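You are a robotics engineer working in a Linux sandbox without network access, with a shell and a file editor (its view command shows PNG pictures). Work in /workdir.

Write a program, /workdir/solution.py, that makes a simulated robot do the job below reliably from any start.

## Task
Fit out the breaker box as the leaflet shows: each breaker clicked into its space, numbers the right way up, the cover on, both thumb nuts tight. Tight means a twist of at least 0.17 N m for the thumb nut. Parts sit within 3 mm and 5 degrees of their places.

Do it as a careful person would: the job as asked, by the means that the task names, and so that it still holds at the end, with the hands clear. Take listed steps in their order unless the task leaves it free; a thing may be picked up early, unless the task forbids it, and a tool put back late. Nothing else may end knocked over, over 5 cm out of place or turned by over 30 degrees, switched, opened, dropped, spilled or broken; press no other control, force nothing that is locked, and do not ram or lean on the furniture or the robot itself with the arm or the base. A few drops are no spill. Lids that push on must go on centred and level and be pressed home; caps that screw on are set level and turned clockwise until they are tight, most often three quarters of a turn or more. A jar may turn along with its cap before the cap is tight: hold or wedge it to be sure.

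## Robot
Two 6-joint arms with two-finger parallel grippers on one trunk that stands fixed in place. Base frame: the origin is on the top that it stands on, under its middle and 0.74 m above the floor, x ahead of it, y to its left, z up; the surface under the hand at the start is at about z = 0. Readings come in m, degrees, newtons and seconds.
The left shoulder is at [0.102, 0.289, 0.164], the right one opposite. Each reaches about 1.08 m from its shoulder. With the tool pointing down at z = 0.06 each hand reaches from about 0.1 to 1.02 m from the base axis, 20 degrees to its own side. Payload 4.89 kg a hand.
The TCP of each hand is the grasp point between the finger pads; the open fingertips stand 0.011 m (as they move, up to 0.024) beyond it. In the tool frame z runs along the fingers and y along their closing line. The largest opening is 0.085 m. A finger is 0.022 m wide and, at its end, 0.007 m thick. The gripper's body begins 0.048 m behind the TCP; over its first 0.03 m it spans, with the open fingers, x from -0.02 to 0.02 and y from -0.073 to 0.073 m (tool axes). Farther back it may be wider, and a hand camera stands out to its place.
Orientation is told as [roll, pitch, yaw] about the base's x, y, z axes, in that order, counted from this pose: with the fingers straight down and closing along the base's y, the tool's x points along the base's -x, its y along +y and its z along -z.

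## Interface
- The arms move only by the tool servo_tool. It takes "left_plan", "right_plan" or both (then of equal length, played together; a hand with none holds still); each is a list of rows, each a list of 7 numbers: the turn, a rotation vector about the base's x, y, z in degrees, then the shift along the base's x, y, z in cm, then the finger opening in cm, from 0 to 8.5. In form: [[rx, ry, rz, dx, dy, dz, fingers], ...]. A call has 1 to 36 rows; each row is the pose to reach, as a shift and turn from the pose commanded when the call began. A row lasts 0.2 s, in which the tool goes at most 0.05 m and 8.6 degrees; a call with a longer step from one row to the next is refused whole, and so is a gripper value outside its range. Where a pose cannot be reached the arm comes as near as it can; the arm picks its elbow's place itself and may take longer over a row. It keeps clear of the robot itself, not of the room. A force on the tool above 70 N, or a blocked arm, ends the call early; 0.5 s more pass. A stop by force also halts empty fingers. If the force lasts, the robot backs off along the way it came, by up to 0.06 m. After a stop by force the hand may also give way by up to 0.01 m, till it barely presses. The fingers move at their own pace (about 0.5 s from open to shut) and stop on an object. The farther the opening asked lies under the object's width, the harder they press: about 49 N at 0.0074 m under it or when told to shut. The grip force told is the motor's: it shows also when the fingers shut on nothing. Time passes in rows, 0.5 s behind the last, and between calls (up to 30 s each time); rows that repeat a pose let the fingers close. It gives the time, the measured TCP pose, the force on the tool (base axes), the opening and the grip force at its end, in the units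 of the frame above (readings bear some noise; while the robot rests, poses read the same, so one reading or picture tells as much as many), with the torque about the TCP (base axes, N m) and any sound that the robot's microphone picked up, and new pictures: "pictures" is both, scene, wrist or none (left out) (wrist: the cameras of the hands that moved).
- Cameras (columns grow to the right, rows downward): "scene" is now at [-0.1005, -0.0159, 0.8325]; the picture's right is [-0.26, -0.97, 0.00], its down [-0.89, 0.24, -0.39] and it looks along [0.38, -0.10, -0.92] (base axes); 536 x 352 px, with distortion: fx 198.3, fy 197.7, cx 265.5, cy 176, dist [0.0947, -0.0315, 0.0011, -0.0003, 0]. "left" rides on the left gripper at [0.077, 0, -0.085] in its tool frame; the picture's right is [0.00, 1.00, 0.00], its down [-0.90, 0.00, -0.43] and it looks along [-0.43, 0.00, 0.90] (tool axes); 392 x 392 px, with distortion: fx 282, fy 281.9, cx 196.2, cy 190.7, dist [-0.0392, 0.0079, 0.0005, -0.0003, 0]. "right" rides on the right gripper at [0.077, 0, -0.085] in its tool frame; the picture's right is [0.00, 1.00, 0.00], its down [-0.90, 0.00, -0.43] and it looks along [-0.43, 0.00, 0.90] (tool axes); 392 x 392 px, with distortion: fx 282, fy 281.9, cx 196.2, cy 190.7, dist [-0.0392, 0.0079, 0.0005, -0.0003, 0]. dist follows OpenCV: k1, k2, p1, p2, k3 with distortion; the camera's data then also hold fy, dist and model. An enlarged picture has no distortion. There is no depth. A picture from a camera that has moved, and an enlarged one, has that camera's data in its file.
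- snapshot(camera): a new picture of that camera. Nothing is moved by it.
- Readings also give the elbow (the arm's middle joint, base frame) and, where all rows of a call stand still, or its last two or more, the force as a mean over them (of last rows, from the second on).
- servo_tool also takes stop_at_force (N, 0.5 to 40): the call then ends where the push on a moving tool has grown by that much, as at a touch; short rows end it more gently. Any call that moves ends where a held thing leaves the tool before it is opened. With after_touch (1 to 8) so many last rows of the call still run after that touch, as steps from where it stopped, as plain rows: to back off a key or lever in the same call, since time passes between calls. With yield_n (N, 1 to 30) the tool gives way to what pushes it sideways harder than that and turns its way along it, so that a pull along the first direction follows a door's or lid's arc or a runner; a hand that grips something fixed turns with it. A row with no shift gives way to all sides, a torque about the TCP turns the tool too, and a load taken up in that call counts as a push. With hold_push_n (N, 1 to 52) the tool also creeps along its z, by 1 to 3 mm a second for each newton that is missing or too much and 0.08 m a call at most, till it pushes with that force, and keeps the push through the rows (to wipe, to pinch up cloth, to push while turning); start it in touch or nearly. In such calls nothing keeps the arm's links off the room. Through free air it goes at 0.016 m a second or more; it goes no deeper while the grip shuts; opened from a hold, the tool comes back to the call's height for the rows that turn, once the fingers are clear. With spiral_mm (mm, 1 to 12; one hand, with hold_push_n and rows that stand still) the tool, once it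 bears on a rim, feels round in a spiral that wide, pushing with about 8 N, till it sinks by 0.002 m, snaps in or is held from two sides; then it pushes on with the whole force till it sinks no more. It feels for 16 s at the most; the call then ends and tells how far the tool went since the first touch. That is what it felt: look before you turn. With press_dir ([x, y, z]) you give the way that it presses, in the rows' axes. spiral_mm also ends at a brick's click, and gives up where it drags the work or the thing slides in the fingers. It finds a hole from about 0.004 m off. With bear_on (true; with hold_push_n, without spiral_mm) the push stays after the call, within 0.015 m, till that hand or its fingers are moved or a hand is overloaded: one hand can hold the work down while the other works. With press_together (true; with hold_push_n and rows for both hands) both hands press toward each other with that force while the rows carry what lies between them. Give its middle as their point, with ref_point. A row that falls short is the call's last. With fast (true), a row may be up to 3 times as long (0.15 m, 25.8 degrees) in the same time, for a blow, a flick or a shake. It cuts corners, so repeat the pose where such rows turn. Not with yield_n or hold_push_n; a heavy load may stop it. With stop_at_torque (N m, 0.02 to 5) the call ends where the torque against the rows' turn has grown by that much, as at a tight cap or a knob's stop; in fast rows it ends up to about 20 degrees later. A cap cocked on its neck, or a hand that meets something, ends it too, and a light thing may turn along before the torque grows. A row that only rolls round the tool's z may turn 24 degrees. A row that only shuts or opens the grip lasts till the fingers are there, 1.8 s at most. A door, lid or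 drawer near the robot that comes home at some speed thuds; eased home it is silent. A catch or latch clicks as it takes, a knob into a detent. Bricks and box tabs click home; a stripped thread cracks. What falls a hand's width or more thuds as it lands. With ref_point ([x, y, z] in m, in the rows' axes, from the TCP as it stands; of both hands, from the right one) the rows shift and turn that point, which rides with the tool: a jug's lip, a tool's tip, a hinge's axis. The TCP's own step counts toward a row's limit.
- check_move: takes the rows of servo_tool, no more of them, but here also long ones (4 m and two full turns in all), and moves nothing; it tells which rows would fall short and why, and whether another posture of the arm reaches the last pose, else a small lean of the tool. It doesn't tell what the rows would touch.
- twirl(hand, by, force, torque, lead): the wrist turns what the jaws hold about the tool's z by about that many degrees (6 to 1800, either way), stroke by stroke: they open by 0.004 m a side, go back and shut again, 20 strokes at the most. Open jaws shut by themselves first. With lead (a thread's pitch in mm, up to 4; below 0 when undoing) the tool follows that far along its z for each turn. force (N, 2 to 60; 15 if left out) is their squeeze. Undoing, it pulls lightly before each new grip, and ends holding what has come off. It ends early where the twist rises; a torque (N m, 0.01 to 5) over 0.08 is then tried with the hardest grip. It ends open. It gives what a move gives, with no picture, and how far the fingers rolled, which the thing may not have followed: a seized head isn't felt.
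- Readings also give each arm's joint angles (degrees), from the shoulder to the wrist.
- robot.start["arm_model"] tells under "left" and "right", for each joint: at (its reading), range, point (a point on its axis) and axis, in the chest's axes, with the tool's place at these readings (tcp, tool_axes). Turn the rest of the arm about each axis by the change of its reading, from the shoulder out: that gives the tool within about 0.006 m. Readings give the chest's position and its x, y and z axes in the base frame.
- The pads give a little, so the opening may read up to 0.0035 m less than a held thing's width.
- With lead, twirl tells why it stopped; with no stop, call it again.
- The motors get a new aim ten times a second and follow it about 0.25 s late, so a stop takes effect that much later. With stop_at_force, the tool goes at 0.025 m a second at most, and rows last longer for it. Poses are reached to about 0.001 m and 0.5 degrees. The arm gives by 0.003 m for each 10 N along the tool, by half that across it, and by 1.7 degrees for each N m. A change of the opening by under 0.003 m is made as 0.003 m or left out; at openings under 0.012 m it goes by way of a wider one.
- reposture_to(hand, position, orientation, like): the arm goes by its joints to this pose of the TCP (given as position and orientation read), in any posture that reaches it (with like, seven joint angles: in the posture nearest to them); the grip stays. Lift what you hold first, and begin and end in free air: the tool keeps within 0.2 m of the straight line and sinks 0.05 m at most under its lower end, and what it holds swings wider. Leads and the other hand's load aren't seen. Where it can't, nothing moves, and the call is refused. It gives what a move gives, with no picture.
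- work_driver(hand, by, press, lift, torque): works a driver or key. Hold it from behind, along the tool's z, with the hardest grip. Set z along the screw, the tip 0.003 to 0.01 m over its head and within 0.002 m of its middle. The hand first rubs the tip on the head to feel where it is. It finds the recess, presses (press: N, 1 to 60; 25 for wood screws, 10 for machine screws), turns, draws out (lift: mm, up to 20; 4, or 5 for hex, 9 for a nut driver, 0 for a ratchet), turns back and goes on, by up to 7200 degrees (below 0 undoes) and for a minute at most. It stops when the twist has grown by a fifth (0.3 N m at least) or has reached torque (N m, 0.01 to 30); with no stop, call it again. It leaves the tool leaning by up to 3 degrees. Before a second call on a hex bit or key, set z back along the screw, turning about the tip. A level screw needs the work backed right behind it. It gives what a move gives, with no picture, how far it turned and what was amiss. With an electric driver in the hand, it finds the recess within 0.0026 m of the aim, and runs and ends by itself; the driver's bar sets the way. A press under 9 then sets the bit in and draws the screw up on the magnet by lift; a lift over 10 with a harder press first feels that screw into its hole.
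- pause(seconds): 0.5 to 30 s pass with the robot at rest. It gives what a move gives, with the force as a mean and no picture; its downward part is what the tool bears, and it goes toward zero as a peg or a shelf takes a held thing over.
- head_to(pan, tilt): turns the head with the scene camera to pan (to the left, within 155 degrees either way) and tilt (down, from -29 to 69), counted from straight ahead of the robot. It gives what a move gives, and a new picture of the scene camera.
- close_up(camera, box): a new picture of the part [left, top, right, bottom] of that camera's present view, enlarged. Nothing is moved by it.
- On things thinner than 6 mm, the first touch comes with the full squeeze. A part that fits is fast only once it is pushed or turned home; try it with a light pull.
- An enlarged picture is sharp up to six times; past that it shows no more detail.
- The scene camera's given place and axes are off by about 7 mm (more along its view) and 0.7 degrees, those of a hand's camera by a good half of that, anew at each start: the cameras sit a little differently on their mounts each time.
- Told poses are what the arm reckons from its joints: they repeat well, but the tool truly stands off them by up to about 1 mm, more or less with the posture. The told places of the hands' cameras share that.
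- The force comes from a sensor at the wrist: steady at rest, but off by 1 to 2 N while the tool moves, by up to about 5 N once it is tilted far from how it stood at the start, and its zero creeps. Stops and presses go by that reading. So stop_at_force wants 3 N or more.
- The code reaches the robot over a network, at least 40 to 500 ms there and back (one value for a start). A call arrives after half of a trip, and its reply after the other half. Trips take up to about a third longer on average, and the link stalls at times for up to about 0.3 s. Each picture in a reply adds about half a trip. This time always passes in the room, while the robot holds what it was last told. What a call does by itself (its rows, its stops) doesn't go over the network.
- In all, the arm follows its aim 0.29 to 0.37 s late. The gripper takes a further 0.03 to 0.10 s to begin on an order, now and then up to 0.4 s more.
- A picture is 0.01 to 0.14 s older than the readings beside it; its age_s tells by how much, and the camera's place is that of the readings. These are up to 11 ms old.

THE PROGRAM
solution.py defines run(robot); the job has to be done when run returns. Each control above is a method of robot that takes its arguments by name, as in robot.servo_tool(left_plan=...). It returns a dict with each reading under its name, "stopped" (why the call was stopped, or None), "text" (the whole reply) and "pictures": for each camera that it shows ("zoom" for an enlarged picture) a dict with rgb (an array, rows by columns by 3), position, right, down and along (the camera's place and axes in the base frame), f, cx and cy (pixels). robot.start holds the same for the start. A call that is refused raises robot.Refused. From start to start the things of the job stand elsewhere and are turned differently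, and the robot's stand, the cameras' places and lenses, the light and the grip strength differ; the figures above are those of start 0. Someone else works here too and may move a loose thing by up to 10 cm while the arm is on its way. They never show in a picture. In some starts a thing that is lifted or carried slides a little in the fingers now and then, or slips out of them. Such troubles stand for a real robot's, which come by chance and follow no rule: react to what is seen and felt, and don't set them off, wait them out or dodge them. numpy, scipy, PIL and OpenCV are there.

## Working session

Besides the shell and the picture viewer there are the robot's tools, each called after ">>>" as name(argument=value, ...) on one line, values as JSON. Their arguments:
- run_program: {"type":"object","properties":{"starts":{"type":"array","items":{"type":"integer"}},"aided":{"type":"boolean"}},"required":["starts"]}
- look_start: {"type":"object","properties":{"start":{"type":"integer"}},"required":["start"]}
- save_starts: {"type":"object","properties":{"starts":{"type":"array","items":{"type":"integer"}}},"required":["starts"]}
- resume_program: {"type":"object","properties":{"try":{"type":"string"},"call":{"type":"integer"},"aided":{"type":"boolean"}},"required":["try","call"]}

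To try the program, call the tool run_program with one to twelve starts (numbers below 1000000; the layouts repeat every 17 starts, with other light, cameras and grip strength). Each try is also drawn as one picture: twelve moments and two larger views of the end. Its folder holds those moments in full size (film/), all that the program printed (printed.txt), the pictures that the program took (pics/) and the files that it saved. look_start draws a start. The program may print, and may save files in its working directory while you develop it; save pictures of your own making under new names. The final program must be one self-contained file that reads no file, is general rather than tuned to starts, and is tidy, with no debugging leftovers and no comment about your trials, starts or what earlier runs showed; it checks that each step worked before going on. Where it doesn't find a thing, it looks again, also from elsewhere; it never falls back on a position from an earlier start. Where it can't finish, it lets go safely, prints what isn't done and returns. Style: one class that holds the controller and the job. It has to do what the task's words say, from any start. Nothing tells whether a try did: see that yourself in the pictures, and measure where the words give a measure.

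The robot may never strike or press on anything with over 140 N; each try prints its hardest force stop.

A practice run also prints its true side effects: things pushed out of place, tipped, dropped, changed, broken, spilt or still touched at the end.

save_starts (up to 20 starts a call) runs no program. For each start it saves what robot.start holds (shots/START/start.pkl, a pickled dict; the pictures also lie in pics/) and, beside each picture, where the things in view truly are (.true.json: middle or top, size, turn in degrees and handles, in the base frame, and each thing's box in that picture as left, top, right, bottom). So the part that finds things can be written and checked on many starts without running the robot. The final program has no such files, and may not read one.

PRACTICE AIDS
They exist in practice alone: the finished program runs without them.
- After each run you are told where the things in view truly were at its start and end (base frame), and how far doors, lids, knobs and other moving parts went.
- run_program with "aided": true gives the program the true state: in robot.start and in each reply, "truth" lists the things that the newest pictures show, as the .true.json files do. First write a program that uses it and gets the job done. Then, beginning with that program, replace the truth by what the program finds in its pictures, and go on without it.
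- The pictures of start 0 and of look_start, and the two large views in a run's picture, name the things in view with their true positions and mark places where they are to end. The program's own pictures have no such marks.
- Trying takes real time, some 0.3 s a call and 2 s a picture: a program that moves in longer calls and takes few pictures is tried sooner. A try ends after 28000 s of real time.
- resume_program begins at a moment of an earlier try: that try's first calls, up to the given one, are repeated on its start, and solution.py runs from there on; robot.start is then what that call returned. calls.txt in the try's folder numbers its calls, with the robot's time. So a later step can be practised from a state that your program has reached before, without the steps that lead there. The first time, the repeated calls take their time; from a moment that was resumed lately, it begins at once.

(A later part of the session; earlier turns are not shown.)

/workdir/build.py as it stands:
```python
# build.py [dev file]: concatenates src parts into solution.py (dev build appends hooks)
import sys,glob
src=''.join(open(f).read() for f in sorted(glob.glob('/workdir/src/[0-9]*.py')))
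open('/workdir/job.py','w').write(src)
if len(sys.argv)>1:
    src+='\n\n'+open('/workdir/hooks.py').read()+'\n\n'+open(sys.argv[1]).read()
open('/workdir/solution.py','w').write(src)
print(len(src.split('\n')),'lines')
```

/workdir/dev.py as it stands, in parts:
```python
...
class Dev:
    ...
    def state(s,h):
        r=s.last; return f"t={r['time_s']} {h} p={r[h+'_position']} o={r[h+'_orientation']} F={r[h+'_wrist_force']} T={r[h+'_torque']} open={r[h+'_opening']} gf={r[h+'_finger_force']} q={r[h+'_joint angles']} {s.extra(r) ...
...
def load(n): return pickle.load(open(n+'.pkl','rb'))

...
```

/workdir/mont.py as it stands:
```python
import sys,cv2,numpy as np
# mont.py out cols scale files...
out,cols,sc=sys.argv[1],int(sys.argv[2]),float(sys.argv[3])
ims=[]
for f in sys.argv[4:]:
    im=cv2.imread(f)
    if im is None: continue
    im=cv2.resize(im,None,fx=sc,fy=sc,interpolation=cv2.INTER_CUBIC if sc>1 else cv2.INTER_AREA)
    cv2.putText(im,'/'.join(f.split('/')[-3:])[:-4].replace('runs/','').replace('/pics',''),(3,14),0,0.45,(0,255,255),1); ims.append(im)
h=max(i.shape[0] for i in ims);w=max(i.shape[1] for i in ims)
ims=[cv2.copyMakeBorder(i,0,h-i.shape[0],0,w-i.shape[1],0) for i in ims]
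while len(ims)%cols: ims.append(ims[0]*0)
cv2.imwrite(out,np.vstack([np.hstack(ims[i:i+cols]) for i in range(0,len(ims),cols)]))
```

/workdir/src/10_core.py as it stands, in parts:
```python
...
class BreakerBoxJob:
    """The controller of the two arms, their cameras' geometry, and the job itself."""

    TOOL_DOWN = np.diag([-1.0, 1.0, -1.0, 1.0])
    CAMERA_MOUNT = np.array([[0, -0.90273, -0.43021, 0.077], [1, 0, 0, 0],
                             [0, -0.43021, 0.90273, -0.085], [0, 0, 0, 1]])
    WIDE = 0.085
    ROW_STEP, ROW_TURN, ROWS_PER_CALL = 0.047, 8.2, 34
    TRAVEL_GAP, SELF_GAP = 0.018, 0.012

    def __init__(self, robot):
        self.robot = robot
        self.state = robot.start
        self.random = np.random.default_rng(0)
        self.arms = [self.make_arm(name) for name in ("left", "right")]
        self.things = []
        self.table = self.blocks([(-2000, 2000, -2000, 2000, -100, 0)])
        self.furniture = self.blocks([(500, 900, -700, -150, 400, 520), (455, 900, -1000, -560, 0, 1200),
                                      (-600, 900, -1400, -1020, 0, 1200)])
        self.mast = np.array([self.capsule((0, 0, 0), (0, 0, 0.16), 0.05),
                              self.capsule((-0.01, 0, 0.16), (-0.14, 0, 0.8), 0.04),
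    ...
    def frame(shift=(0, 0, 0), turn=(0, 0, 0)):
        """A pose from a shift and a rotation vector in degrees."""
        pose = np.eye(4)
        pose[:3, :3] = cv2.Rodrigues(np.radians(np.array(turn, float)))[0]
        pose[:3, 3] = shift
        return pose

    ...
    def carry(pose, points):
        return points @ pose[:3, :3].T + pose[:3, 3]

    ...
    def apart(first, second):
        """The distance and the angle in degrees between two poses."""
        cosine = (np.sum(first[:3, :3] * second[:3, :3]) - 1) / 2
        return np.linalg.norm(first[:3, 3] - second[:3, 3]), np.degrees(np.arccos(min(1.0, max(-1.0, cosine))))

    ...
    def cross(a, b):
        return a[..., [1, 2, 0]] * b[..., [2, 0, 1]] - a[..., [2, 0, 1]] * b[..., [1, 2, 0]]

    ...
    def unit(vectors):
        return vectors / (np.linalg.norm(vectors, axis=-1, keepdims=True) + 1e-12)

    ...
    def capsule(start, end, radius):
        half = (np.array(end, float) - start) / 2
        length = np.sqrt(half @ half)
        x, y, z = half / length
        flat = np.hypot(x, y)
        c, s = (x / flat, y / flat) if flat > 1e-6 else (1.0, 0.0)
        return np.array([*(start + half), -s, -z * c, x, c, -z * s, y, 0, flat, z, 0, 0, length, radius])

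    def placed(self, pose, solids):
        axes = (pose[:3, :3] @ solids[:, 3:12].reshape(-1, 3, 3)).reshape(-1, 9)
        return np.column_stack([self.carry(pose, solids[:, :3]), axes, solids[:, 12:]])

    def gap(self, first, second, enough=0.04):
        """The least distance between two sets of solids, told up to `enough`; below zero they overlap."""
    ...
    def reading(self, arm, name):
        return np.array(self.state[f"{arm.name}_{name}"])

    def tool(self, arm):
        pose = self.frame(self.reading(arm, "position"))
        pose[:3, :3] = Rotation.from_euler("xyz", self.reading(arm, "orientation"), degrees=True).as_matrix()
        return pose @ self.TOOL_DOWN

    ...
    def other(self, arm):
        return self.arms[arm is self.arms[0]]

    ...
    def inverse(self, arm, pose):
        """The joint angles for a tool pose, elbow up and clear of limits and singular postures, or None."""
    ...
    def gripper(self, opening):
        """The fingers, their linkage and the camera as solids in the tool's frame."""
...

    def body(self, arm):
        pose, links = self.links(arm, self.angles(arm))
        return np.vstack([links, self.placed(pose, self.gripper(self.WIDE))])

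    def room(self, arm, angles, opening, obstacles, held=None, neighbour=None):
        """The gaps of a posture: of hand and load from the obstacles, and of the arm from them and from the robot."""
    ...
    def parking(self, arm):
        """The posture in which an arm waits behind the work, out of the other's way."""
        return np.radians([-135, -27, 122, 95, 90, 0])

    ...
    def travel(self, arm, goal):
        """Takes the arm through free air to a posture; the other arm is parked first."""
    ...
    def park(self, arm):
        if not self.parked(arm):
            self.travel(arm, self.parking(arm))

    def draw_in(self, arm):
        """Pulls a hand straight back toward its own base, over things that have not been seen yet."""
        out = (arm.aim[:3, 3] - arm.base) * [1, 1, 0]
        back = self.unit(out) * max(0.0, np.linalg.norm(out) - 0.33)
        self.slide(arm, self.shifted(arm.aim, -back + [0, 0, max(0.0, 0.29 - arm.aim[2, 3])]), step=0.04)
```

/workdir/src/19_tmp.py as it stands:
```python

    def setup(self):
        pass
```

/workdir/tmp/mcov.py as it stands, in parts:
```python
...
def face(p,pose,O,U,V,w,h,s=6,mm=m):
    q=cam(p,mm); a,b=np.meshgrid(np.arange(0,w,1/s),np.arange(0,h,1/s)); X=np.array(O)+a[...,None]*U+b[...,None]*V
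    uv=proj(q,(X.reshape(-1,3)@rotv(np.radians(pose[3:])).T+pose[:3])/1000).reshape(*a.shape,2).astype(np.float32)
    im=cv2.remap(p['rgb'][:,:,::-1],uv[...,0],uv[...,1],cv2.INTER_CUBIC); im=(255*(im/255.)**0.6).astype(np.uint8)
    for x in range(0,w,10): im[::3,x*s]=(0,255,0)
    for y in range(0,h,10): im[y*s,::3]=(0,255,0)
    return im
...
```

View /workdir/tmp/m.png

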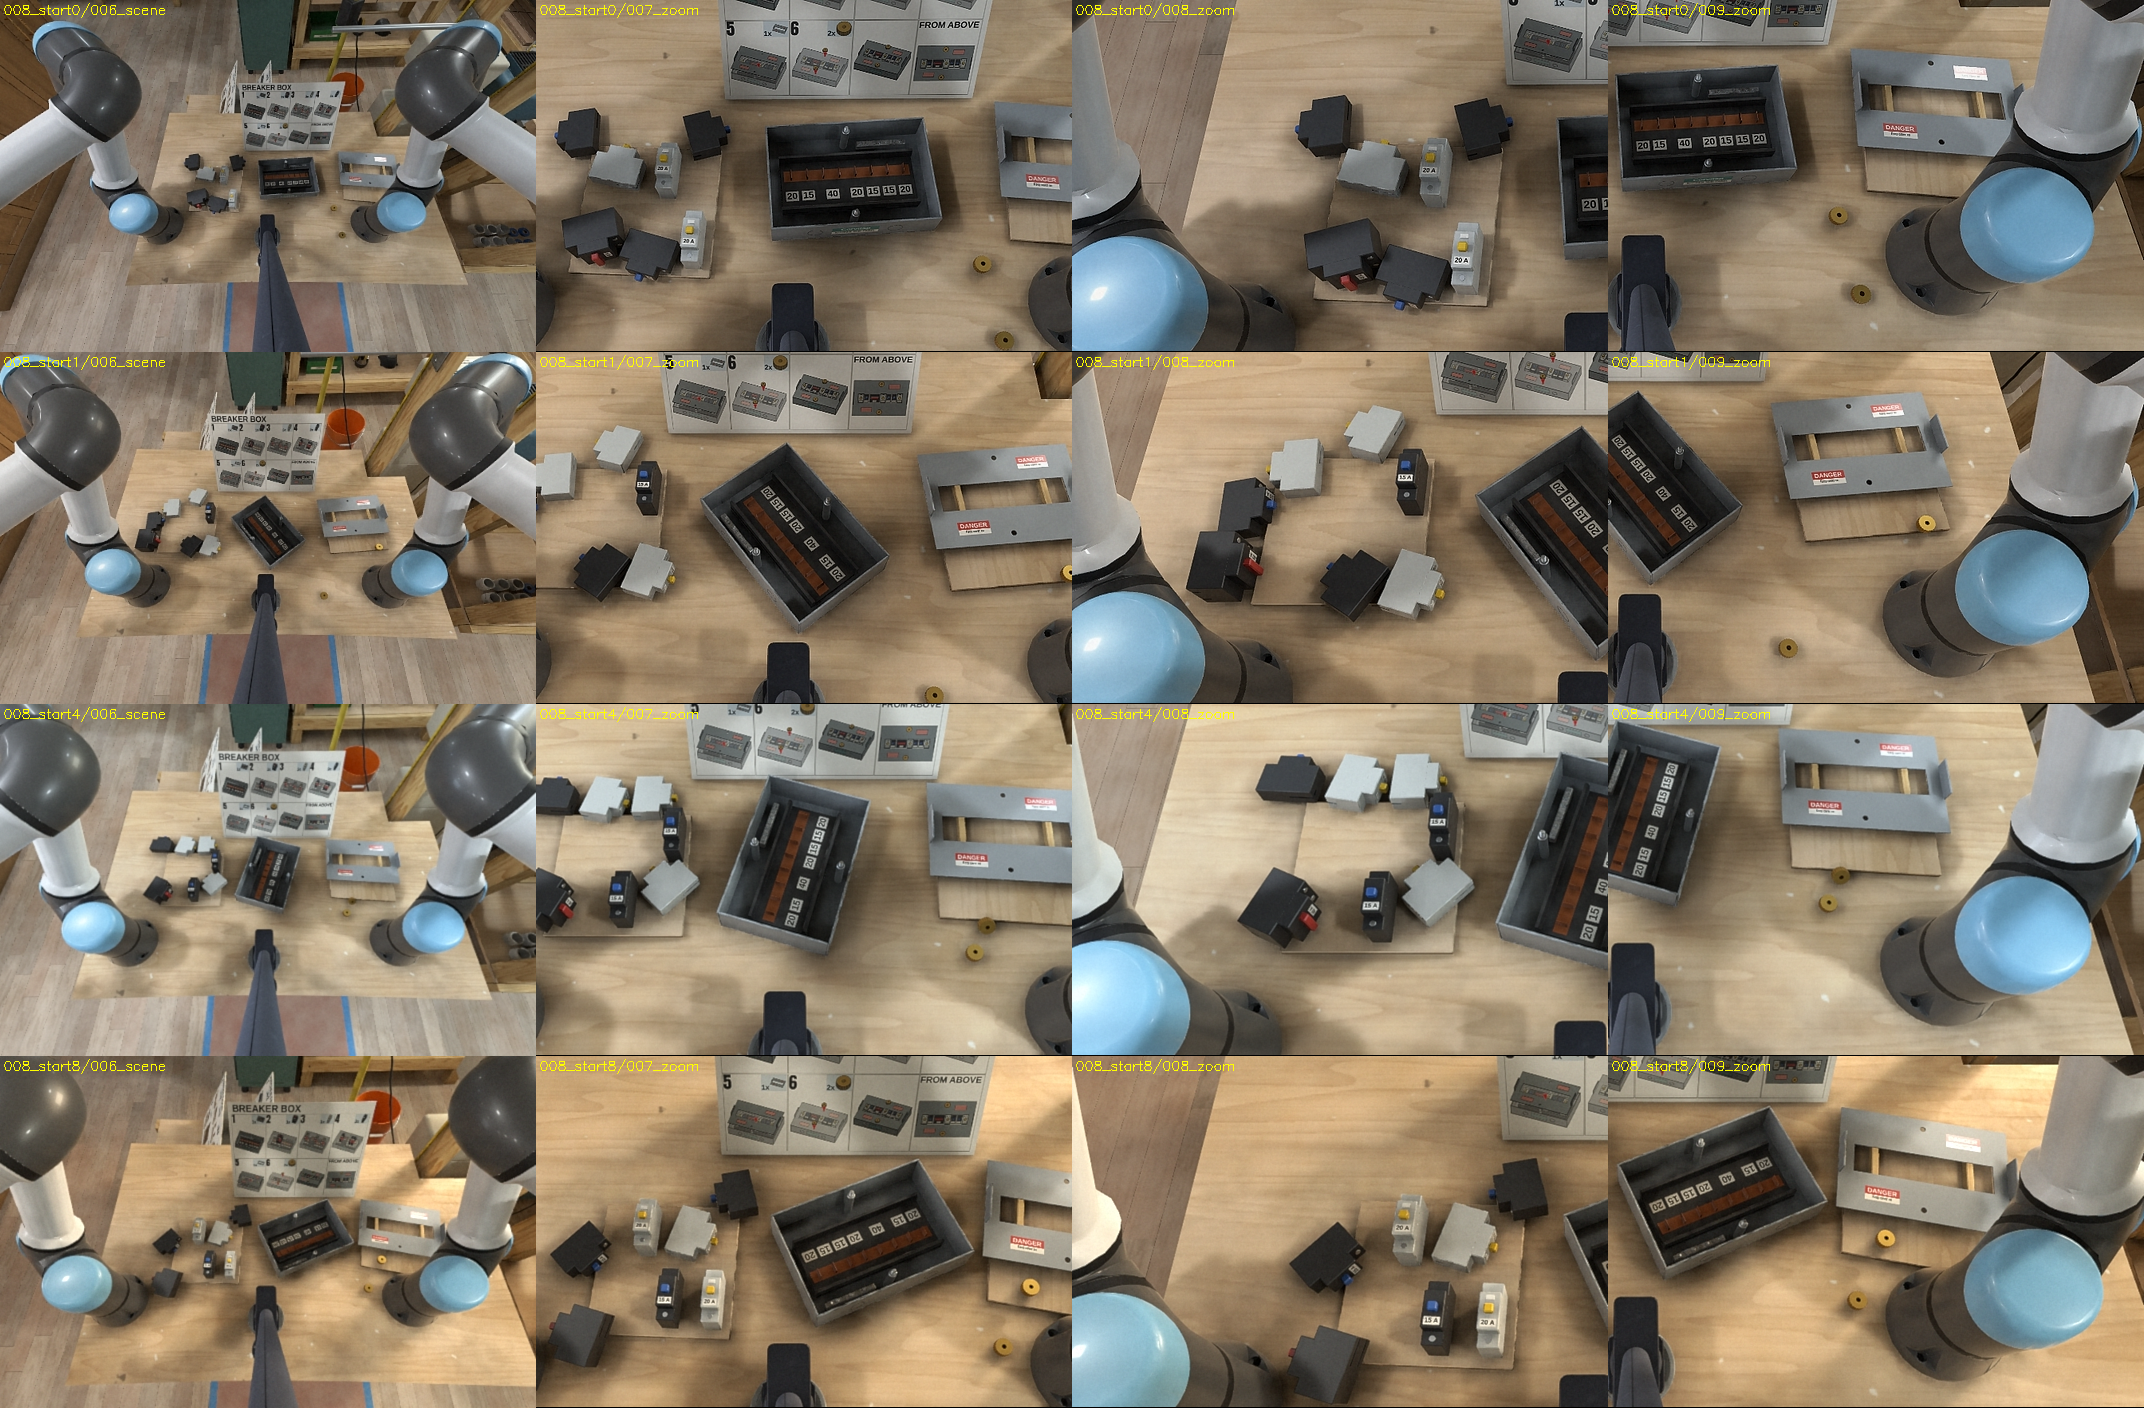

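```bash
cd /workdir; sed -i 's/\[-135, -27, 122, 95, 90, 0\]/[-155, -27, 122, 95, 90, 0]/' src/10_core.py; rm src/19_tmp.py
cat > src/20_models.py <<'E'

    # ------------------------------------------------------------------ models of the parts (mm)

    @staticmethod
    def rectangle(x0, x1, y0, y1):
        return [(x0, y0), (x1, y0), (x1, y1), (x0, y1)]

    @staticmethod
    def circle(x, y, radius, sides=12):
        angles = np.arange(sides) * 2 * np.pi / sides
        return list(np.column_stack([x + radius * np.cos(angles), y + radius * np.sin(angles)]))

    def prism(self, outline, low, high, axis=2, bevel=0.0, parts="tsb", shine=0):
        """Edges of an extruded counter-clockwise outline: its top, sides and bottom.

        An edge is a row of: start, end, the normals of its two faces, its bevel, and how much
        lighter its inside is known to be. A flat outline with only a top is a print on a face.
        """
        order = np.roll([0, 1, 2], axis + 1)
        corners, up = np.array(outline, float), np.array([0, 0, 1.0])
        steps = self.unit(np.roll(corners, -1, 0) - corners)
        normals = np.column_stack([steps[:, 1], -steps[:, 0], np.zeros(len(steps))])
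        edges = []
        for i, (a, b) in enumerate(zip(corners, np.roll(corners, -1, 0))):
            convex = self.cross(normals[i - 1], normals[i])[2] > 0
            choices = {"t": ((*a, high), (*b, high), up, normals[i] if high > low else up, bevel),
                       "s": ((*a, low), (*a, high), normals[i - 1], normals[i], bevel * convex),
                       "b": ((*b, low), (*a, low), -up, normals[i], bevel)}
            for part in parts:
                edges.append([*np.array(choices[part][:4])[:, order].ravel(), choices[part][4], shine])
        return edges

    def patch(self, tint, xs, ys, zs, normal=(0, 0, 1), weight=1.0):
        """Spots of one colour on a grid: place, normal, colour and weight."""
        return [[*point, *normal, self.TINTS.index(tint), weight] for point in itertools.product(xs, ys, zs)]

    def model(self, blocks, edges, spots, spacing):
        """A model with its edges cut into marks: place, direction, two normals, bevel and shine."""
        marks = []
        for edge in np.array(edges, float):
            way = edge[3:6] - edge[:3]
            count = int(np.linalg.norm(way) / spacing) + 1
            marks += [[*(edge[:3] + way * part) / 1000, *self.unit(way), *edge[6:12], edge[12] / 1000, edge[13]]
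                      for part in np.arange(1, count + 1) / (count + 1)]
        spots = np.array(spots, float) / [1000, 1000, 1000, 1, 1, 1, 1, 1]
        return Record(solids=self.blocks(blocks), marks=np.array(marks), spots=spots)

    def breaker_model(self, half, body, lever):
        side = [(-38, 0), (38, 0), (38, 45), (22, 45), (22, 60), (-22, 60), (-22, 45), (-38, 45)]
        toggle = half - 6.6
        edges = (self.prism(side, -half, half, axis=0, bevel=0.9)
                 + self.prism(self.rectangle(-toggle, toggle, -3.5, 7), 60, 69, bevel=0.9, parts="ts")
                 + self.prism(self.rectangle(-9, 9, -18.5, -9.5), 60, 60, parts="t", shine=1))
        across = (4 - half, half - 4)
        spots = (self.patch(body, across, (-33, 33), [45]) + self.patch(body, across, [-5, 10], [60], weight=0.5)
                 + self.patch(body, across, (-30, 0, 30), [0], (0, 0, -1))
                 + self.patch(lever, [0], [2], [69], weight=2))
        for way in (-1, 1):
            spots += (self.patch(body, [way * half], (-33, 0, 33), (5, 40), (way, 0, 0))
                      + self.patch(body, [way * half], (-17, 17), [55], (way, 0, 0))
                      + self.patch(body, across, [way * 38], (6, 39), (0, way, 0))
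                      + self.patch(lever, [way * toggle], [2], [65], (way, 0, 0), weight=2)
                      + self.patch(lever, [0], [1.75 + way * 5.25], [65], (0, way, 0)))
        blocks = [(-half, half, -38, 38, 0, 45), (-half, half, -22, 22, 45, 60), (-toggle, toggle, -3.5, 7, 60, 69)]
        return self.model(blocks, edges, spots, 3.5)

    def box_model(self):
        edges = (self.prism(self.rectangle(-125, 125, -85, 85), 0, 55)
                 + self.prism(self.rectangle(-122, 122, -82, 82)[::-1], 3, 55, parts="t"))
        spots = self.patch("copper", np.arange(-76.2, 77, 25.4), [16], [11], weight=2)
        for _, x in self.SPACES:
            edges += self.prism(self.rectangle(x - 10, x + 10, -26, -10), 11, 11, parts="t", shine=1)
            spots += self.patch("light", [x], [-18], [11], weight=2)
        spots += self.patch("grey", (-115, -60, 0, 60, 115), (-75, 75), [55])
        blocks = [(-125, 125, -85, 85, 0, 11)]
        for way in (-1, 1):
            blocks += [(122 * way, 125 * way, -85, 85, 0, 55), (-125, 125, 82 * way, 85 * way, 0, 55),
                       (-104, 104, 38.3 * way, 45 * way, 0, 27), (-5, 5, 63 * way, 73 * way, 0, 55),
                       (-3, 3, 65 * way, 71 * way, 55, 67)]
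        return self.model(blocks, edges, spots, 5)

    def cover_model(self):
        edges = (self.prism(self.rectangle(-125, 125, -85, 85), 0, 2, parts="t")
                 + self.prism(self.rectangle(-102.4, 102.4, -22.9, 22.9)[::-1], 0, 2, parts="t"))
        spots = (self.patch("grey", (-115, -60, 0, 60, 115), (-78, -30, 30, 78), [2])
                 + self.patch("wood", (-95, 0, 95), (-8, 8), [0]))
        blocks = []
        for way in (-1, 1):
            edges += (self.prism(self.rectangle(60 * way - 25, 60 * way + 25, 55 * way - 11, 55 * way + 11), 2, 2,
                                 parts="t")
                      + self.prism(self.circle(0, 68 * way, 4.3), 2, 2, parts="t")
                      + self.prism(self.rectangle(123.5 * way - 1.5, 123.5 * way + 1.5, -30, 30), 2, 26, parts="t"))
            spots += self.patch("red", 60 * way + np.array([-22, 22]), [55 * way + 6], [2])
            blocks += [(-125, 125, 22.9 * way, 85 * way, 0, 2), (102.4 * way, 125 * way, -85, 85, 0, 2),
                       (122 * way, 125 * way, -30, 30, 0, 26)]
        return self.model(blocks, edges, spots, 5)

    def nut_model(self):
        edges = (self.prism(self.circle(0, 0, 12.55, 24), 0, 16, bevel=0.8, parts="tb")
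                 + self.prism(self.circle(0, 0, 3.2), 16, 16, parts="t", shine=-1))
        spots = self.patch("dark", [0], [0], [16])
        for x, y in self.circle(0, 0, 1, 8):
            spots += self.patch("brass", [8.5 * x], [8.5 * y], [16]) + self.patch("brass", [12.5 * x], [12.5 * y],
                                                                                  [7], (x, y, 0), 0.5)
        return self.model([(-11, 11, -11, 11, 0, 16)], edges, spots, 4)

    def leaflet_model(self):
        """The leaflet in a frame that leans with its face: x across, y up the face from its lower edge."""
        edges = self.prism(self.rectangle(-210, 210, 0, 297), 0, 0, parts="t", shine=1)
        spots = self.patch("light", np.linspace(-200, 200, 5), (8, 140, 245), [0])
        return self.model([(-210, 210, 0, 300, -10, 0), (-210, 210, 0, 220, -160, 0)], edges, spots, 12)

    def joined(self, parts):
        """One model from (pose, model) pairs."""
        def moved(pose, rows, directions):
            rows = rows.copy()
            rows[:, :3] = self.carry(pose, rows[:, :3])
            for k in directions:
                rows[:, k:k + 3] = rows[:, k:k + 3] @ pose[:3, :3].T
            return rows
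        return Record(solids=np.vstack([self.placed(pose, model.solids) for pose, model in parts]),
                      marks=np.vstack([moved(pose, model.marks, (3, 6, 9)) for pose, model in parts]),
                      spots=np.vstack([moved(pose, model.spots, (3,)) for pose, model in parts]))

    def setup(self):
        self.models = {"double": self.breaker_model(25.1, "dark", "red"),
                       "ground-fault": self.breaker_model(12.4, "light", "yellow"),
                       "single": self.breaker_model(12.4, "dark", "blue"), "box": self.box_model(),
                       "cover": self.cover_model(), "nut": self.nut_model(), "leaflet": self.leaflet_model()}
        self.head = Record(name="scene", mount=np.eye(4), load=None)

    def add(self, kind, pose):
        thing = Record(kind=kind, model=self.models[kind], pose=pose, done=False)
        self.things.append(thing)
        return thing
E
python - <<'E'
import re
s=open('/workdir/src/10_core.py').read()
s=s.replace('''    TRAVEL_GAP, SELF_GAP = 0.018, 0.012
''','''    TRAVEL_GAP, SELF_GAP = 0.018, 0.012
    TINTS = ("wood", "grey", "dark", "light", "red", "yellow", "blue", "copper", "brass")
    SPACES = (("ground-fault", -88.9), ("single", -63.5), ("double", -25.4), ("ground-fault", 12.7),
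              ("single", 38.1), ("single", 63.5), ("ground-fault", 88.9))
''')
open('/workdir/src/10_core.py','w').write(s)
E
cat > src/30_look.py <<'E'

    # ------------------------------------------------------------------ taking pictures

    def picture(self, camera, around=None):
        """A view from a hand's or the head's camera, enlarged to the given points if there are any."""
        lens = self.robot.start["pictures"][camera.name]
        size = np.array(lens["rgb"].shape[1::-1])
        low, high = np.zeros(2), size
        if around is not None:
            whole = Record(camera=camera, holder=self.holder(camera), focal=lens["f"], centre=(lens["cx"], lens["cy"]))
            pixels = self.project(whole, around)[0]
            half = np.minimum(1, max((np.ptp(pixels, axis=0) / size).max(), 1 / 6)) * size / 2
            middle = np.clip((pixels.min(0) + pixels.max(0)) / 2, half, size - half)
            low, high = middle - half, middle + half
        shot = self.call("close_up", camera=camera.name, box=[round(v) for v in (*low, *high)])["pictures"]["zoom"]
        view = Record(camera=camera, holder=self.holder(camera), focal=shot["f"], centre=(shot["cx"], shot["cy"]),
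                      rgb=shot["rgb"], robot=np.vstack([self.mast] + [self.body(arm) for arm in self.arms
                                                                      if arm is not camera]))
        if camera is not self.head:
            fingers = self.gripper(float(self.reading(camera, "opening")))[:-1]
            view.robot = np.vstack([view.robot, self.links(camera, self.angles(camera))[1][:5],
                                    self.placed(view.holder, fingers)])
        return self.develop(view)

    def develop(self, view):
        view.tone = cv2.GaussianBlur(np.sqrt(view.rgb.astype(np.float32) + 6), (0, 0), 0.7)
        view.size = np.array(view.rgb.shape[1::-1])
        view.maps = None
        return view

    def holder(self, camera):
        """The pose of what carries a camera."""
        return self.head.pose if camera is self.head else self.tool(camera)

    def turn_head(self, pan, tilt):
        shot = self.call("head_to", pan=pan, tilt=tilt)["pictures"]["scene"]
        self.head.pose = np.eye(4)
        self.head.pose[:3] = np.column_stack([shot[key] for key in ("right", "down", "along", "position")])

    def project(self, view, points):
        """Pixels and depths of points in the base frame."""
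        eye = view.holder @ view.camera.mount
        local = (points - eye[:3, 3]) @ eye[:3, :3]
        depth = np.maximum(local[..., 2], 1e-3)
        return view.focal * local[..., :2] / depth[..., None] + view.centre, depth

    def hidden(self, eye, points, solids, margin):
        """Which points have one of the solids, grown by the margin, between them and the eye."""
        turns = solids[:, 3:12].reshape(-1, 3, 3)
        start = (points[None] - solids[:, None, :3]) @ turns
        way = (eye - solids[:, None, :3]) @ turns - start + 1e-12
        half = (solids[:, 12:15] + solids[:, 15:] + margin)[:, None]
        near, far = (-np.sign(way) * half - start) / way, (np.sign(way) * half - start) / way
        return (np.maximum(near.max(2), 0) < np.minimum(far.min(2), 1)).any(0)

    def viewpoint(self, arm, target, distance, earlier=(), sight_angle=30, tool_angle=0):
        """The nearest free posture that shows the target, from another side than the earlier views."""
        now, obstacles, neighbour = self.angles(arm), self.obstacles(), self.parked_body(self.other(arm))
        choices = []
        for yaw, tilt in itertools.product(range(0, 360, 20), itertools.product((0, 20, -20), (0, 22), [0])):
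            pose = self.frame(turn=(0, 0, yaw)) @ self.frame(turn=tilt) @ self.TOOL_DOWN
            eye = pose @ arm.mount
            sight = self.unit(eye[:3, :3] @ (0, -0.08, 1))
            pose[:3, 3] = target - distance * sight - eye[:3, 3]
            fresh = all(sight @ self.unit(target - (view.holder @ view.camera.mount)[:3, 3])
                        < np.cos(np.radians(sight_angle)) and self.apart(pose, view.holder)[1] > tool_angle
                        for view in earlier)
            angles = self.inverse(arm, pose) if fresh else None
            if angles is not None:
                choices.append((np.linalg.norm(angles - now) - 2 * (1 + sight[2]) * -1, angles, sight))
        for _, angles, sight in sorted(choices, key=lambda choice: choice[0]):
            beam = self.capsule(target - 0.05 * sight, target - (distance - 0.05) * sight, 0.015)[None]
            robot = np.vstack([self.mast, neighbour, self.links(arm, angles)[1][:5]])
            if (min(self.room(arm, angles, self.WIDE, obstacles, neighbour=neighbour)) > 0.025
                    and self.gap(beam, robot) > 0):
                return angles
        return None

    def look(self, arm, target, distance, count, earlier=(), **wishes):
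        """Views of a point from as many sides as asked for and as can be had."""
        views = []
        for _ in range(count):
            angles = self.viewpoint(arm, np.array(target), distance, [*earlier, *views], **wishes)
            if angles is not None:
                arm.grip = self.WIDE
                self.travel(arm, angles)
                views.append(self.picture(arm))
        return views
E
python - <<'E'
s=open('/workdir/src/10_core.py').read()
s=s.replace('''    def body(self, arm):
        pose, links = self.links(arm, self.angles(arm))
        return np.vstack([links, self.placed(pose, self.gripper(self.WIDE))])
''','''    def body(self, arm, angles=None):
        pose, links = self.links(arm, self.angles(arm) if angles is None else angles)
        return np.vstack([links, self.placed(pose, self.gripper(self.WIDE))])

    def parked_body(self, arm):
        return self.body(arm, self.parking(arm))
''')
open('/workdir/src/10_core.py','w').write(s)
s=open('/workdir/src/30_look.py').read()
s=s.replace("- 2 * (1 + sight[2]) * -1","+ 2 * sight[2]")
open('/workdir/src/30_look.py','w').write(s)
E
cat > hooks.py <<'E'
import pickle, time, traceback
np.set_printoptions(precision=4, suppress=True, linewidth=200)
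LOG=open('log.txt','w')
def log(*a): print(*a,file=LOG,flush=True)
class Dev(BreakerBoxJob):
    nview=0; truth={}
    def call(self,name,**k):
        r=super().call(name,**k)
        e=[l for l in r['text'].split('\n') if not l.startswith(("left_","right_","chest","head","time_s","truth")) and "joints allow" not in l and l.strip()]
        if r.get('stopped') or (e and name not in('close_up','head_to','snapshot')): log('   *',r.get('time_s'),name,r.get('stopped'),e)
        if r.get('truth') and name in('close_up','head_to','snapshot'): self.truth=r['truth']
        return r
    def picture(self,camera,around=None):
        v=super().picture(camera,around); self.nview+=1; v.id=self.nview
        d=dict(camera=camera.name,mount=camera.mount,holder=v.holder,focal=v.focal,centre=v.centre,rgb=v.rgb,robot=v.robot,truth=self.truth,time=self.state['time_s'],
               things=[(t.kind,t.pose,t.done) for t in self.things])
        pickle.dump(d,open('v%03d.pkl'%v.id,'wb'))
        return v
E
cat > tmp/t_data.py <<'E'
def run(robot):
    j=Dev(robot); t0=time.time()
    for a in j.arms: j.draw_in(a)
    for a in j.arms: j.park(a)
    j.turn_head(0,66); tr=j.truth
    pickle.dump(tr,open('truth.pkl','wb'))
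    G=lambda n:[t for t in tr if t['name'].endswith(n)]
    lf=[t for t in robot.start['truth'] if t['name']=='leaflet'][0]
    for (x0,x1,y0,y1) in [(0.05,0.7,-0.35,0.3),(0.05,0.52,0.0,0.52),(-0.03,0.47,-0.6,-0.1)]:
        j.picture(j.head,np.array([(x,y,0) for x in (x0,x1) for y in (y0,y1)]))
    b=G('box')[0]; box=j.add('box',j.frame([*b['centre'][:2],0],(0,0,b['yaw'])))
    j.add('leaflet',j.frame([lf['centre'][0]-0.1,lf['centre'][1],0],(0,0,lf['yaw']))@j.frame(turn=(62,0,0)))
    c=G('cover')[0]; j.add('cover',j.frame([*c['centre'][:2],0.023],(0,0,c['yaw'])))
    for t in G(' breaker'): j.add('double',j.frame([*t['centre'][:2],0.009]))
    L,R=j.arms
    def look(tag,a,p,d,n,**k):
        try: vs=j.look(a,p,d,n,**k); log(tag,a.name,[v.id for v in vs],j.state['time_s'],round(time.time()-t0))
        except Exception as e: log(tag,'FAIL',e); print(tag,'FAIL',e)
    look('cover',R,[*c['centre'][:2],0.025],0.3,2)
    for n in G('nut'):
        look('nut',R,n['centre'],0.22,2)
    look('box',R,box.pose[:3,3]+[0,0,0.02],0.29,5,sight_angle=15,tool_angle=55)
    look('box',L,box.pose[:3,3]+[0,0,0.02],0.29,5,sight_angle=15,tool_angle=55)
    P=np.array([t['centre'] for t in G(' breaker')])
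    look('survey',L,(P.min(0)+P.max(0))/2,0.38,3)
    for n in (G('double breaker')[0],G('single breaker')[1],G('fault breaker')[1]):
        look('brk',L,n['centre'],0.23,2)
E
python build.py tmp/t_data.py; python - <<'E'
import pickle,numpy as np,time
from job import *
class R: start=pickle.load(open('shots/0/start.pkl','rb'))
j=BreakerBoxJob(R)
for k,m in j.models.items(): print(k,m.marks.shape,m.spots.shape)
m=j.models['single'].marks; print(m[::25].round(3))
print(np.degrees(j.viewpoint(j.arms[0],np.array([0.25,0,0.]),0.3)))
E
```

```text
640 lines
double (342, 14) (43, 8)
ground-fault (272, 14) (43, 8)
single (272, 14) (43, 8)
box (682, 14) (24, 8)
cover (418, 14) (30, 8)
nut (60, 14) (17, 8)
leaflet (122, 14) (15, 8)
[[ 0.012 -0.035  0.     0.     1.     0.     1.     0.     0.     0.
   0.    -1.     0.001  0.   ]
 [-0.001 -0.038  0.     1.     0.     0.     0.    -1.    -0.     0.
   0.    -1.     0.001  0.   ]
 [-0.012 -0.031  0.     0.    -1.     0.    -1.    -0.    -0.     0.
   0.    -1.     0.001  0.   ]
 [-0.012  0.038  0.035  0.     0.    -1.    -1.    -0.    -0.     0.
   1.    -0.     0.001  0.   ]
 [-0.012  0.027  0.045  0.     1.     0.    -1.    -0.    -0.     0.
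   0.     1.     0.001  0.   ]
 [ 0.012  0.009  0.06   0.    -1.     0.     1.     0.     0.     0.
   0.     1.     0.001  0.   ]
 [-0.012  0.003  0.06   0.     1.     0.    -1.    -0.    -0.     0.
   0.     1.     0.001  0.   ]
 [ 0.012 -0.027  0.045  0.    -1.     0.     1.     0.     0.     0.
   0.     1.     0.001  0.   ]
 [ 0.012 -0.038  0.016  0.     0.    -1.     1.     0.     0.     0.
  -1.    -0.     0.001  0.   ]
 [-0.012 -0.038  0.042  0.     0.     1.    -1.    -0.    -0.     0.
  -1.    -0.     0.001  0.   ]
 [-0.006 -0.001  0.069  0.    -1.     0.     0.     0.     1.    -1.
  -0.     0.     0.001  0.   ]]
[ 25.92765971   2.78554331 111.65663471  93.60189813  68.30143541
   1.89062843]
```

>>> run_program(starts=[0,4,8], aided=true)

```text
start 0: the program ran to its end; ended at 46 s after 29 calls; force stops 0; side effects: none; picture: runs/009_start0/film.png
truly, at the start (base frame, m): breaker box middle [0.256, -0.09, 0.034], turned -87.0 degrees; slotted steel cover middle [0.298, -0.455, 0.036], turned -95.0 degrees; ground-fault breaker middle [0.156, 0.144, 0.044], turned -93.0 degrees; single breaker middle [0.343, 0.349, 0.017], turned 55.0 degrees; double breaker middle [0.156, 0.287, 0.034], turned 166.0 degrees; ground-fault breaker middle [0.285, 0.269, 0.021], turned 39.0 degrees; single breaker middle [0.341, 0.132, 0.018], turned -3.0 degrees; single breaker middle [0.132, 0.212, 0.021], turned 140.0 degrees; ground-fault breaker middle [0.269, 0.189, 0.044], turned -93.0 degrees; thumb nut middle [0.122, -0.283, 0.008], turned 161.0 degrees; leaflet middle [0.51, -0.1, 0.133], turned -90.0 degrees
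truly, at the end (base frame, m): breaker box middle [0.256, -0.09, 0.034], turned -87.0 degrees; slotted steel cover middle [0.298, -0.455, 0.036], turned -95.0 degrees; ground-fault breaker middle [0.156, 0.144, 0.044], turned -93.0 degrees; single breaker middle [0.343, 0.349, 0.017], turned 55.0 degrees; double breaker middle [0.156, 0.287, 0.034], turned 166.0 degrees; ground-fault breaker middle [0.285, 0.269, 0.021], turned 39.0 degrees; single breaker middle [0.341, 0.132, 0.018], turned -3.0 degrees; single breaker middle [0.132, 0.212, 0.021], turned 140.0 degrees; ground-fault breaker middle [0.269, 0.189, 0.044], turned -93.0 degrees; thumb nut middle [0.122, -0.283, 0.008], turned 161.0 degrees; thumb nut middle [0.013, -0.298, 0.008], turned 171.0 degrees; leaflet middle [0.51, -0.1, 0.133], turned -90.0 degrees; breaker board middle [0.215, 0.221, 0.005], turned -93.0 degrees
box FAIL the right arm has no free way
survey FAIL the right arm has no free way
brk FAIL the right arm has no free way
brk FAIL the right arm has no free way
brk FAIL the right arm has no free way

start 4: the program ran to its end; ended at 119 s after 54 calls; force stops 0; side effects: none; picture: runs/009_start4/film.png
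truly, at the start (base frame, m): breaker box middle [0.294, -0.018, 0.034], turned -17.0 degrees; slotted steel cover middle [0.35, -0.355, 0.036], turned -94.0 degrees; ground-fault breaker middle [0.262, 0.184, 0.021], turned 44.0 degrees; single breaker middle [0.426, 0.385, 0.016], turned 35.0 degrees; double breaker middle [0.223, 0.352, 0.034], turned 101.0 degrees; ground-fault breaker middle [0.412, 0.291, 0.018], turned 0.0 degrees; single breaker middle [0.34, 0.174, 0.044], turned -90.0 degrees; single breaker middle [0.23, 0.242, 0.044], turned -90.0 degrees; ground-fault breaker middle [0.417, 0.214, 0.018], turned 0.0 degrees; thumb nut middle [0.153, -0.281, 0.008], turned 57.0 degrees; thumb nut middle [0.197, -0.304, 0.011], turned 21.0 degrees; leaflet middle [0.56, -0.05, 0.133], turned -90.0 degrees
truly, at the end (base frame, m): breaker box middle [0.294, -0.018, 0.034], turned -17.0 degrees; slotted steel cover middle [0.35, -0.355, 0.036], turned -94.0 degrees; ground-fault breaker middle [0.262, 0.184, 0.021], turned 44.0 degrees; single breaker middle [0.426, 0.385, 0.016], turned 35.0 degrees; double breaker middle [0.223, 0.352, 0.034], turned 101.0 degrees; ground-fault breaker middle [0.412, 0.291, 0.018], turned 0.0 degrees; single breaker middle [0.34, 0.174, 0.044], turned -90.0 degrees; single breaker middle [0.23, 0.242, 0.044], turned -90.0 degrees; ground-fault breaker middle [0.417, 0.214, 0.018], turned 0.0 degrees; thumb nut middle [0.153, -0.281, 0.008], turned 57.0 degrees; thumb nut middle [0.197, -0.304, 0.011], turned 21.0 degrees; breaker board middle [0.285, 0.26, 0.005], turned -90.0 degrees; leaflet middle [0.56, -0.05, 0.133], turned -90.0 degrees

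start 8: the program ran to its end; ended at 91 s after 48 calls; force stops 0; side effects: none; picture: runs/009_start8/film.png
truly, at the start (base frame, m): breaker box middle [0.248, -0.122, 0.034], turned 113.0 degrees; slotted steel cover middle [0.285, -0.431, 0.036], turned -101.0 degrees; ground-fault breaker middle [0.154, 0.107, 0.044], turned -92.0 degrees; single breaker middle [0.229, 0.305, 0.019], turned 88.0 degrees; ground-fault breaker middle [0.268, 0.211, 0.044], turned -92.0 degrees; single breaker middle [0.329, 0.088, 0.019], turned -2.0 degrees; single breaker middle [0.156, 0.169, 0.044], turned -92.0 degrees; ground-fault breaker middle [0.259, 0.14, 0.021], turned -174.0 degrees; thumb nut middle [0.09, -0.306, 0.008], turned 116.0 degrees; cover board middle [0.256, -0.425, 0.012], turned -101.0 degrees; leaflet middle [0.51, -0.1, 0.133], turned -90.0 degrees; work light cord middle [0.769, -0.486, 0.052]
truly, at the end (base frame, m): breaker box middle [0.248, -0.122, 0.034], turned 113.0 degrees; slotted steel cover middle [0.285, -0.431, 0.036], turned -101.0 degrees; ground-fault breaker middle [0.154, 0.107, 0.044], turned -92.0 degrees; single breaker middle [0.229, 0.305, 0.019], turned 88.0 degrees; double breaker middle [0.104, 0.294, 0.033], turned 178.0 degrees; ground-fault breaker middle [0.268, 0.211, 0.044], turned -92.0 degrees; single breaker middle [0.329, 0.088, 0.019], turned -2.0 degrees; single breaker middle [0.156, 0.169, 0.044], turned -92.0 degrees; ground-fault breaker middle [0.259, 0.14, 0.021], turned -174.0 degrees; thumb nut middle [0.09, -0.306, 0.008], turned 116.0 degrees; thumb nut middle [0.176, -0.356, 0.017], turned -17.0 degrees; breaker board middle [0.212, 0.185, 0.005], turned -92.0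 degrees; leaflet middle [0.51, -0.1, 0.133], turned -90.0 degrees
```

```bash
cd /workdir; cat runs/009_start{0,4,8}/log.txt; python mont.py tmp/m.png 7 0.75 runs/009_start4/pics/0*zoom.png
```

```text
cover right [4, 5] 22.2 59
nut right [6, 7] 27.6 73
nut right [8] 29.4 78
box right [9, 10, 11, 12, 13] 46.1 121
box FAIL the right arm has no free way
survey FAIL the right arm has no free way
brk FAIL the right arm has no free way
brk FAIL the right arm has no free way
brk FAIL the right arm has no free way
cover right [4, 5] 27.7 68
nut right [6] 30.7 76
nut right [7] 33.0 81
box right [8, 9, 10, 11, 12] 55.6 135
box left [13, 14, 15, 16, 17] 93.9 215
survey left [18, 19, 20] 104.5 239
brk left [21, 22] 112.4 256
brk left [23] 115.3 263
brk left [24] 117.9 268
cover right [4] 19.3 46
nut right [5] 23.3 58
nut right [6, 7] 28.1 69
box right [8, 9, 10, 11, 12] 46.1 114
box left [13, 14, 15, 16, 17] 81.4 185
survey left [18] 84.0 192
brk left [19] 86.2 197
brk left [20] 88.9 204
brk left [21] 90.7 208
```

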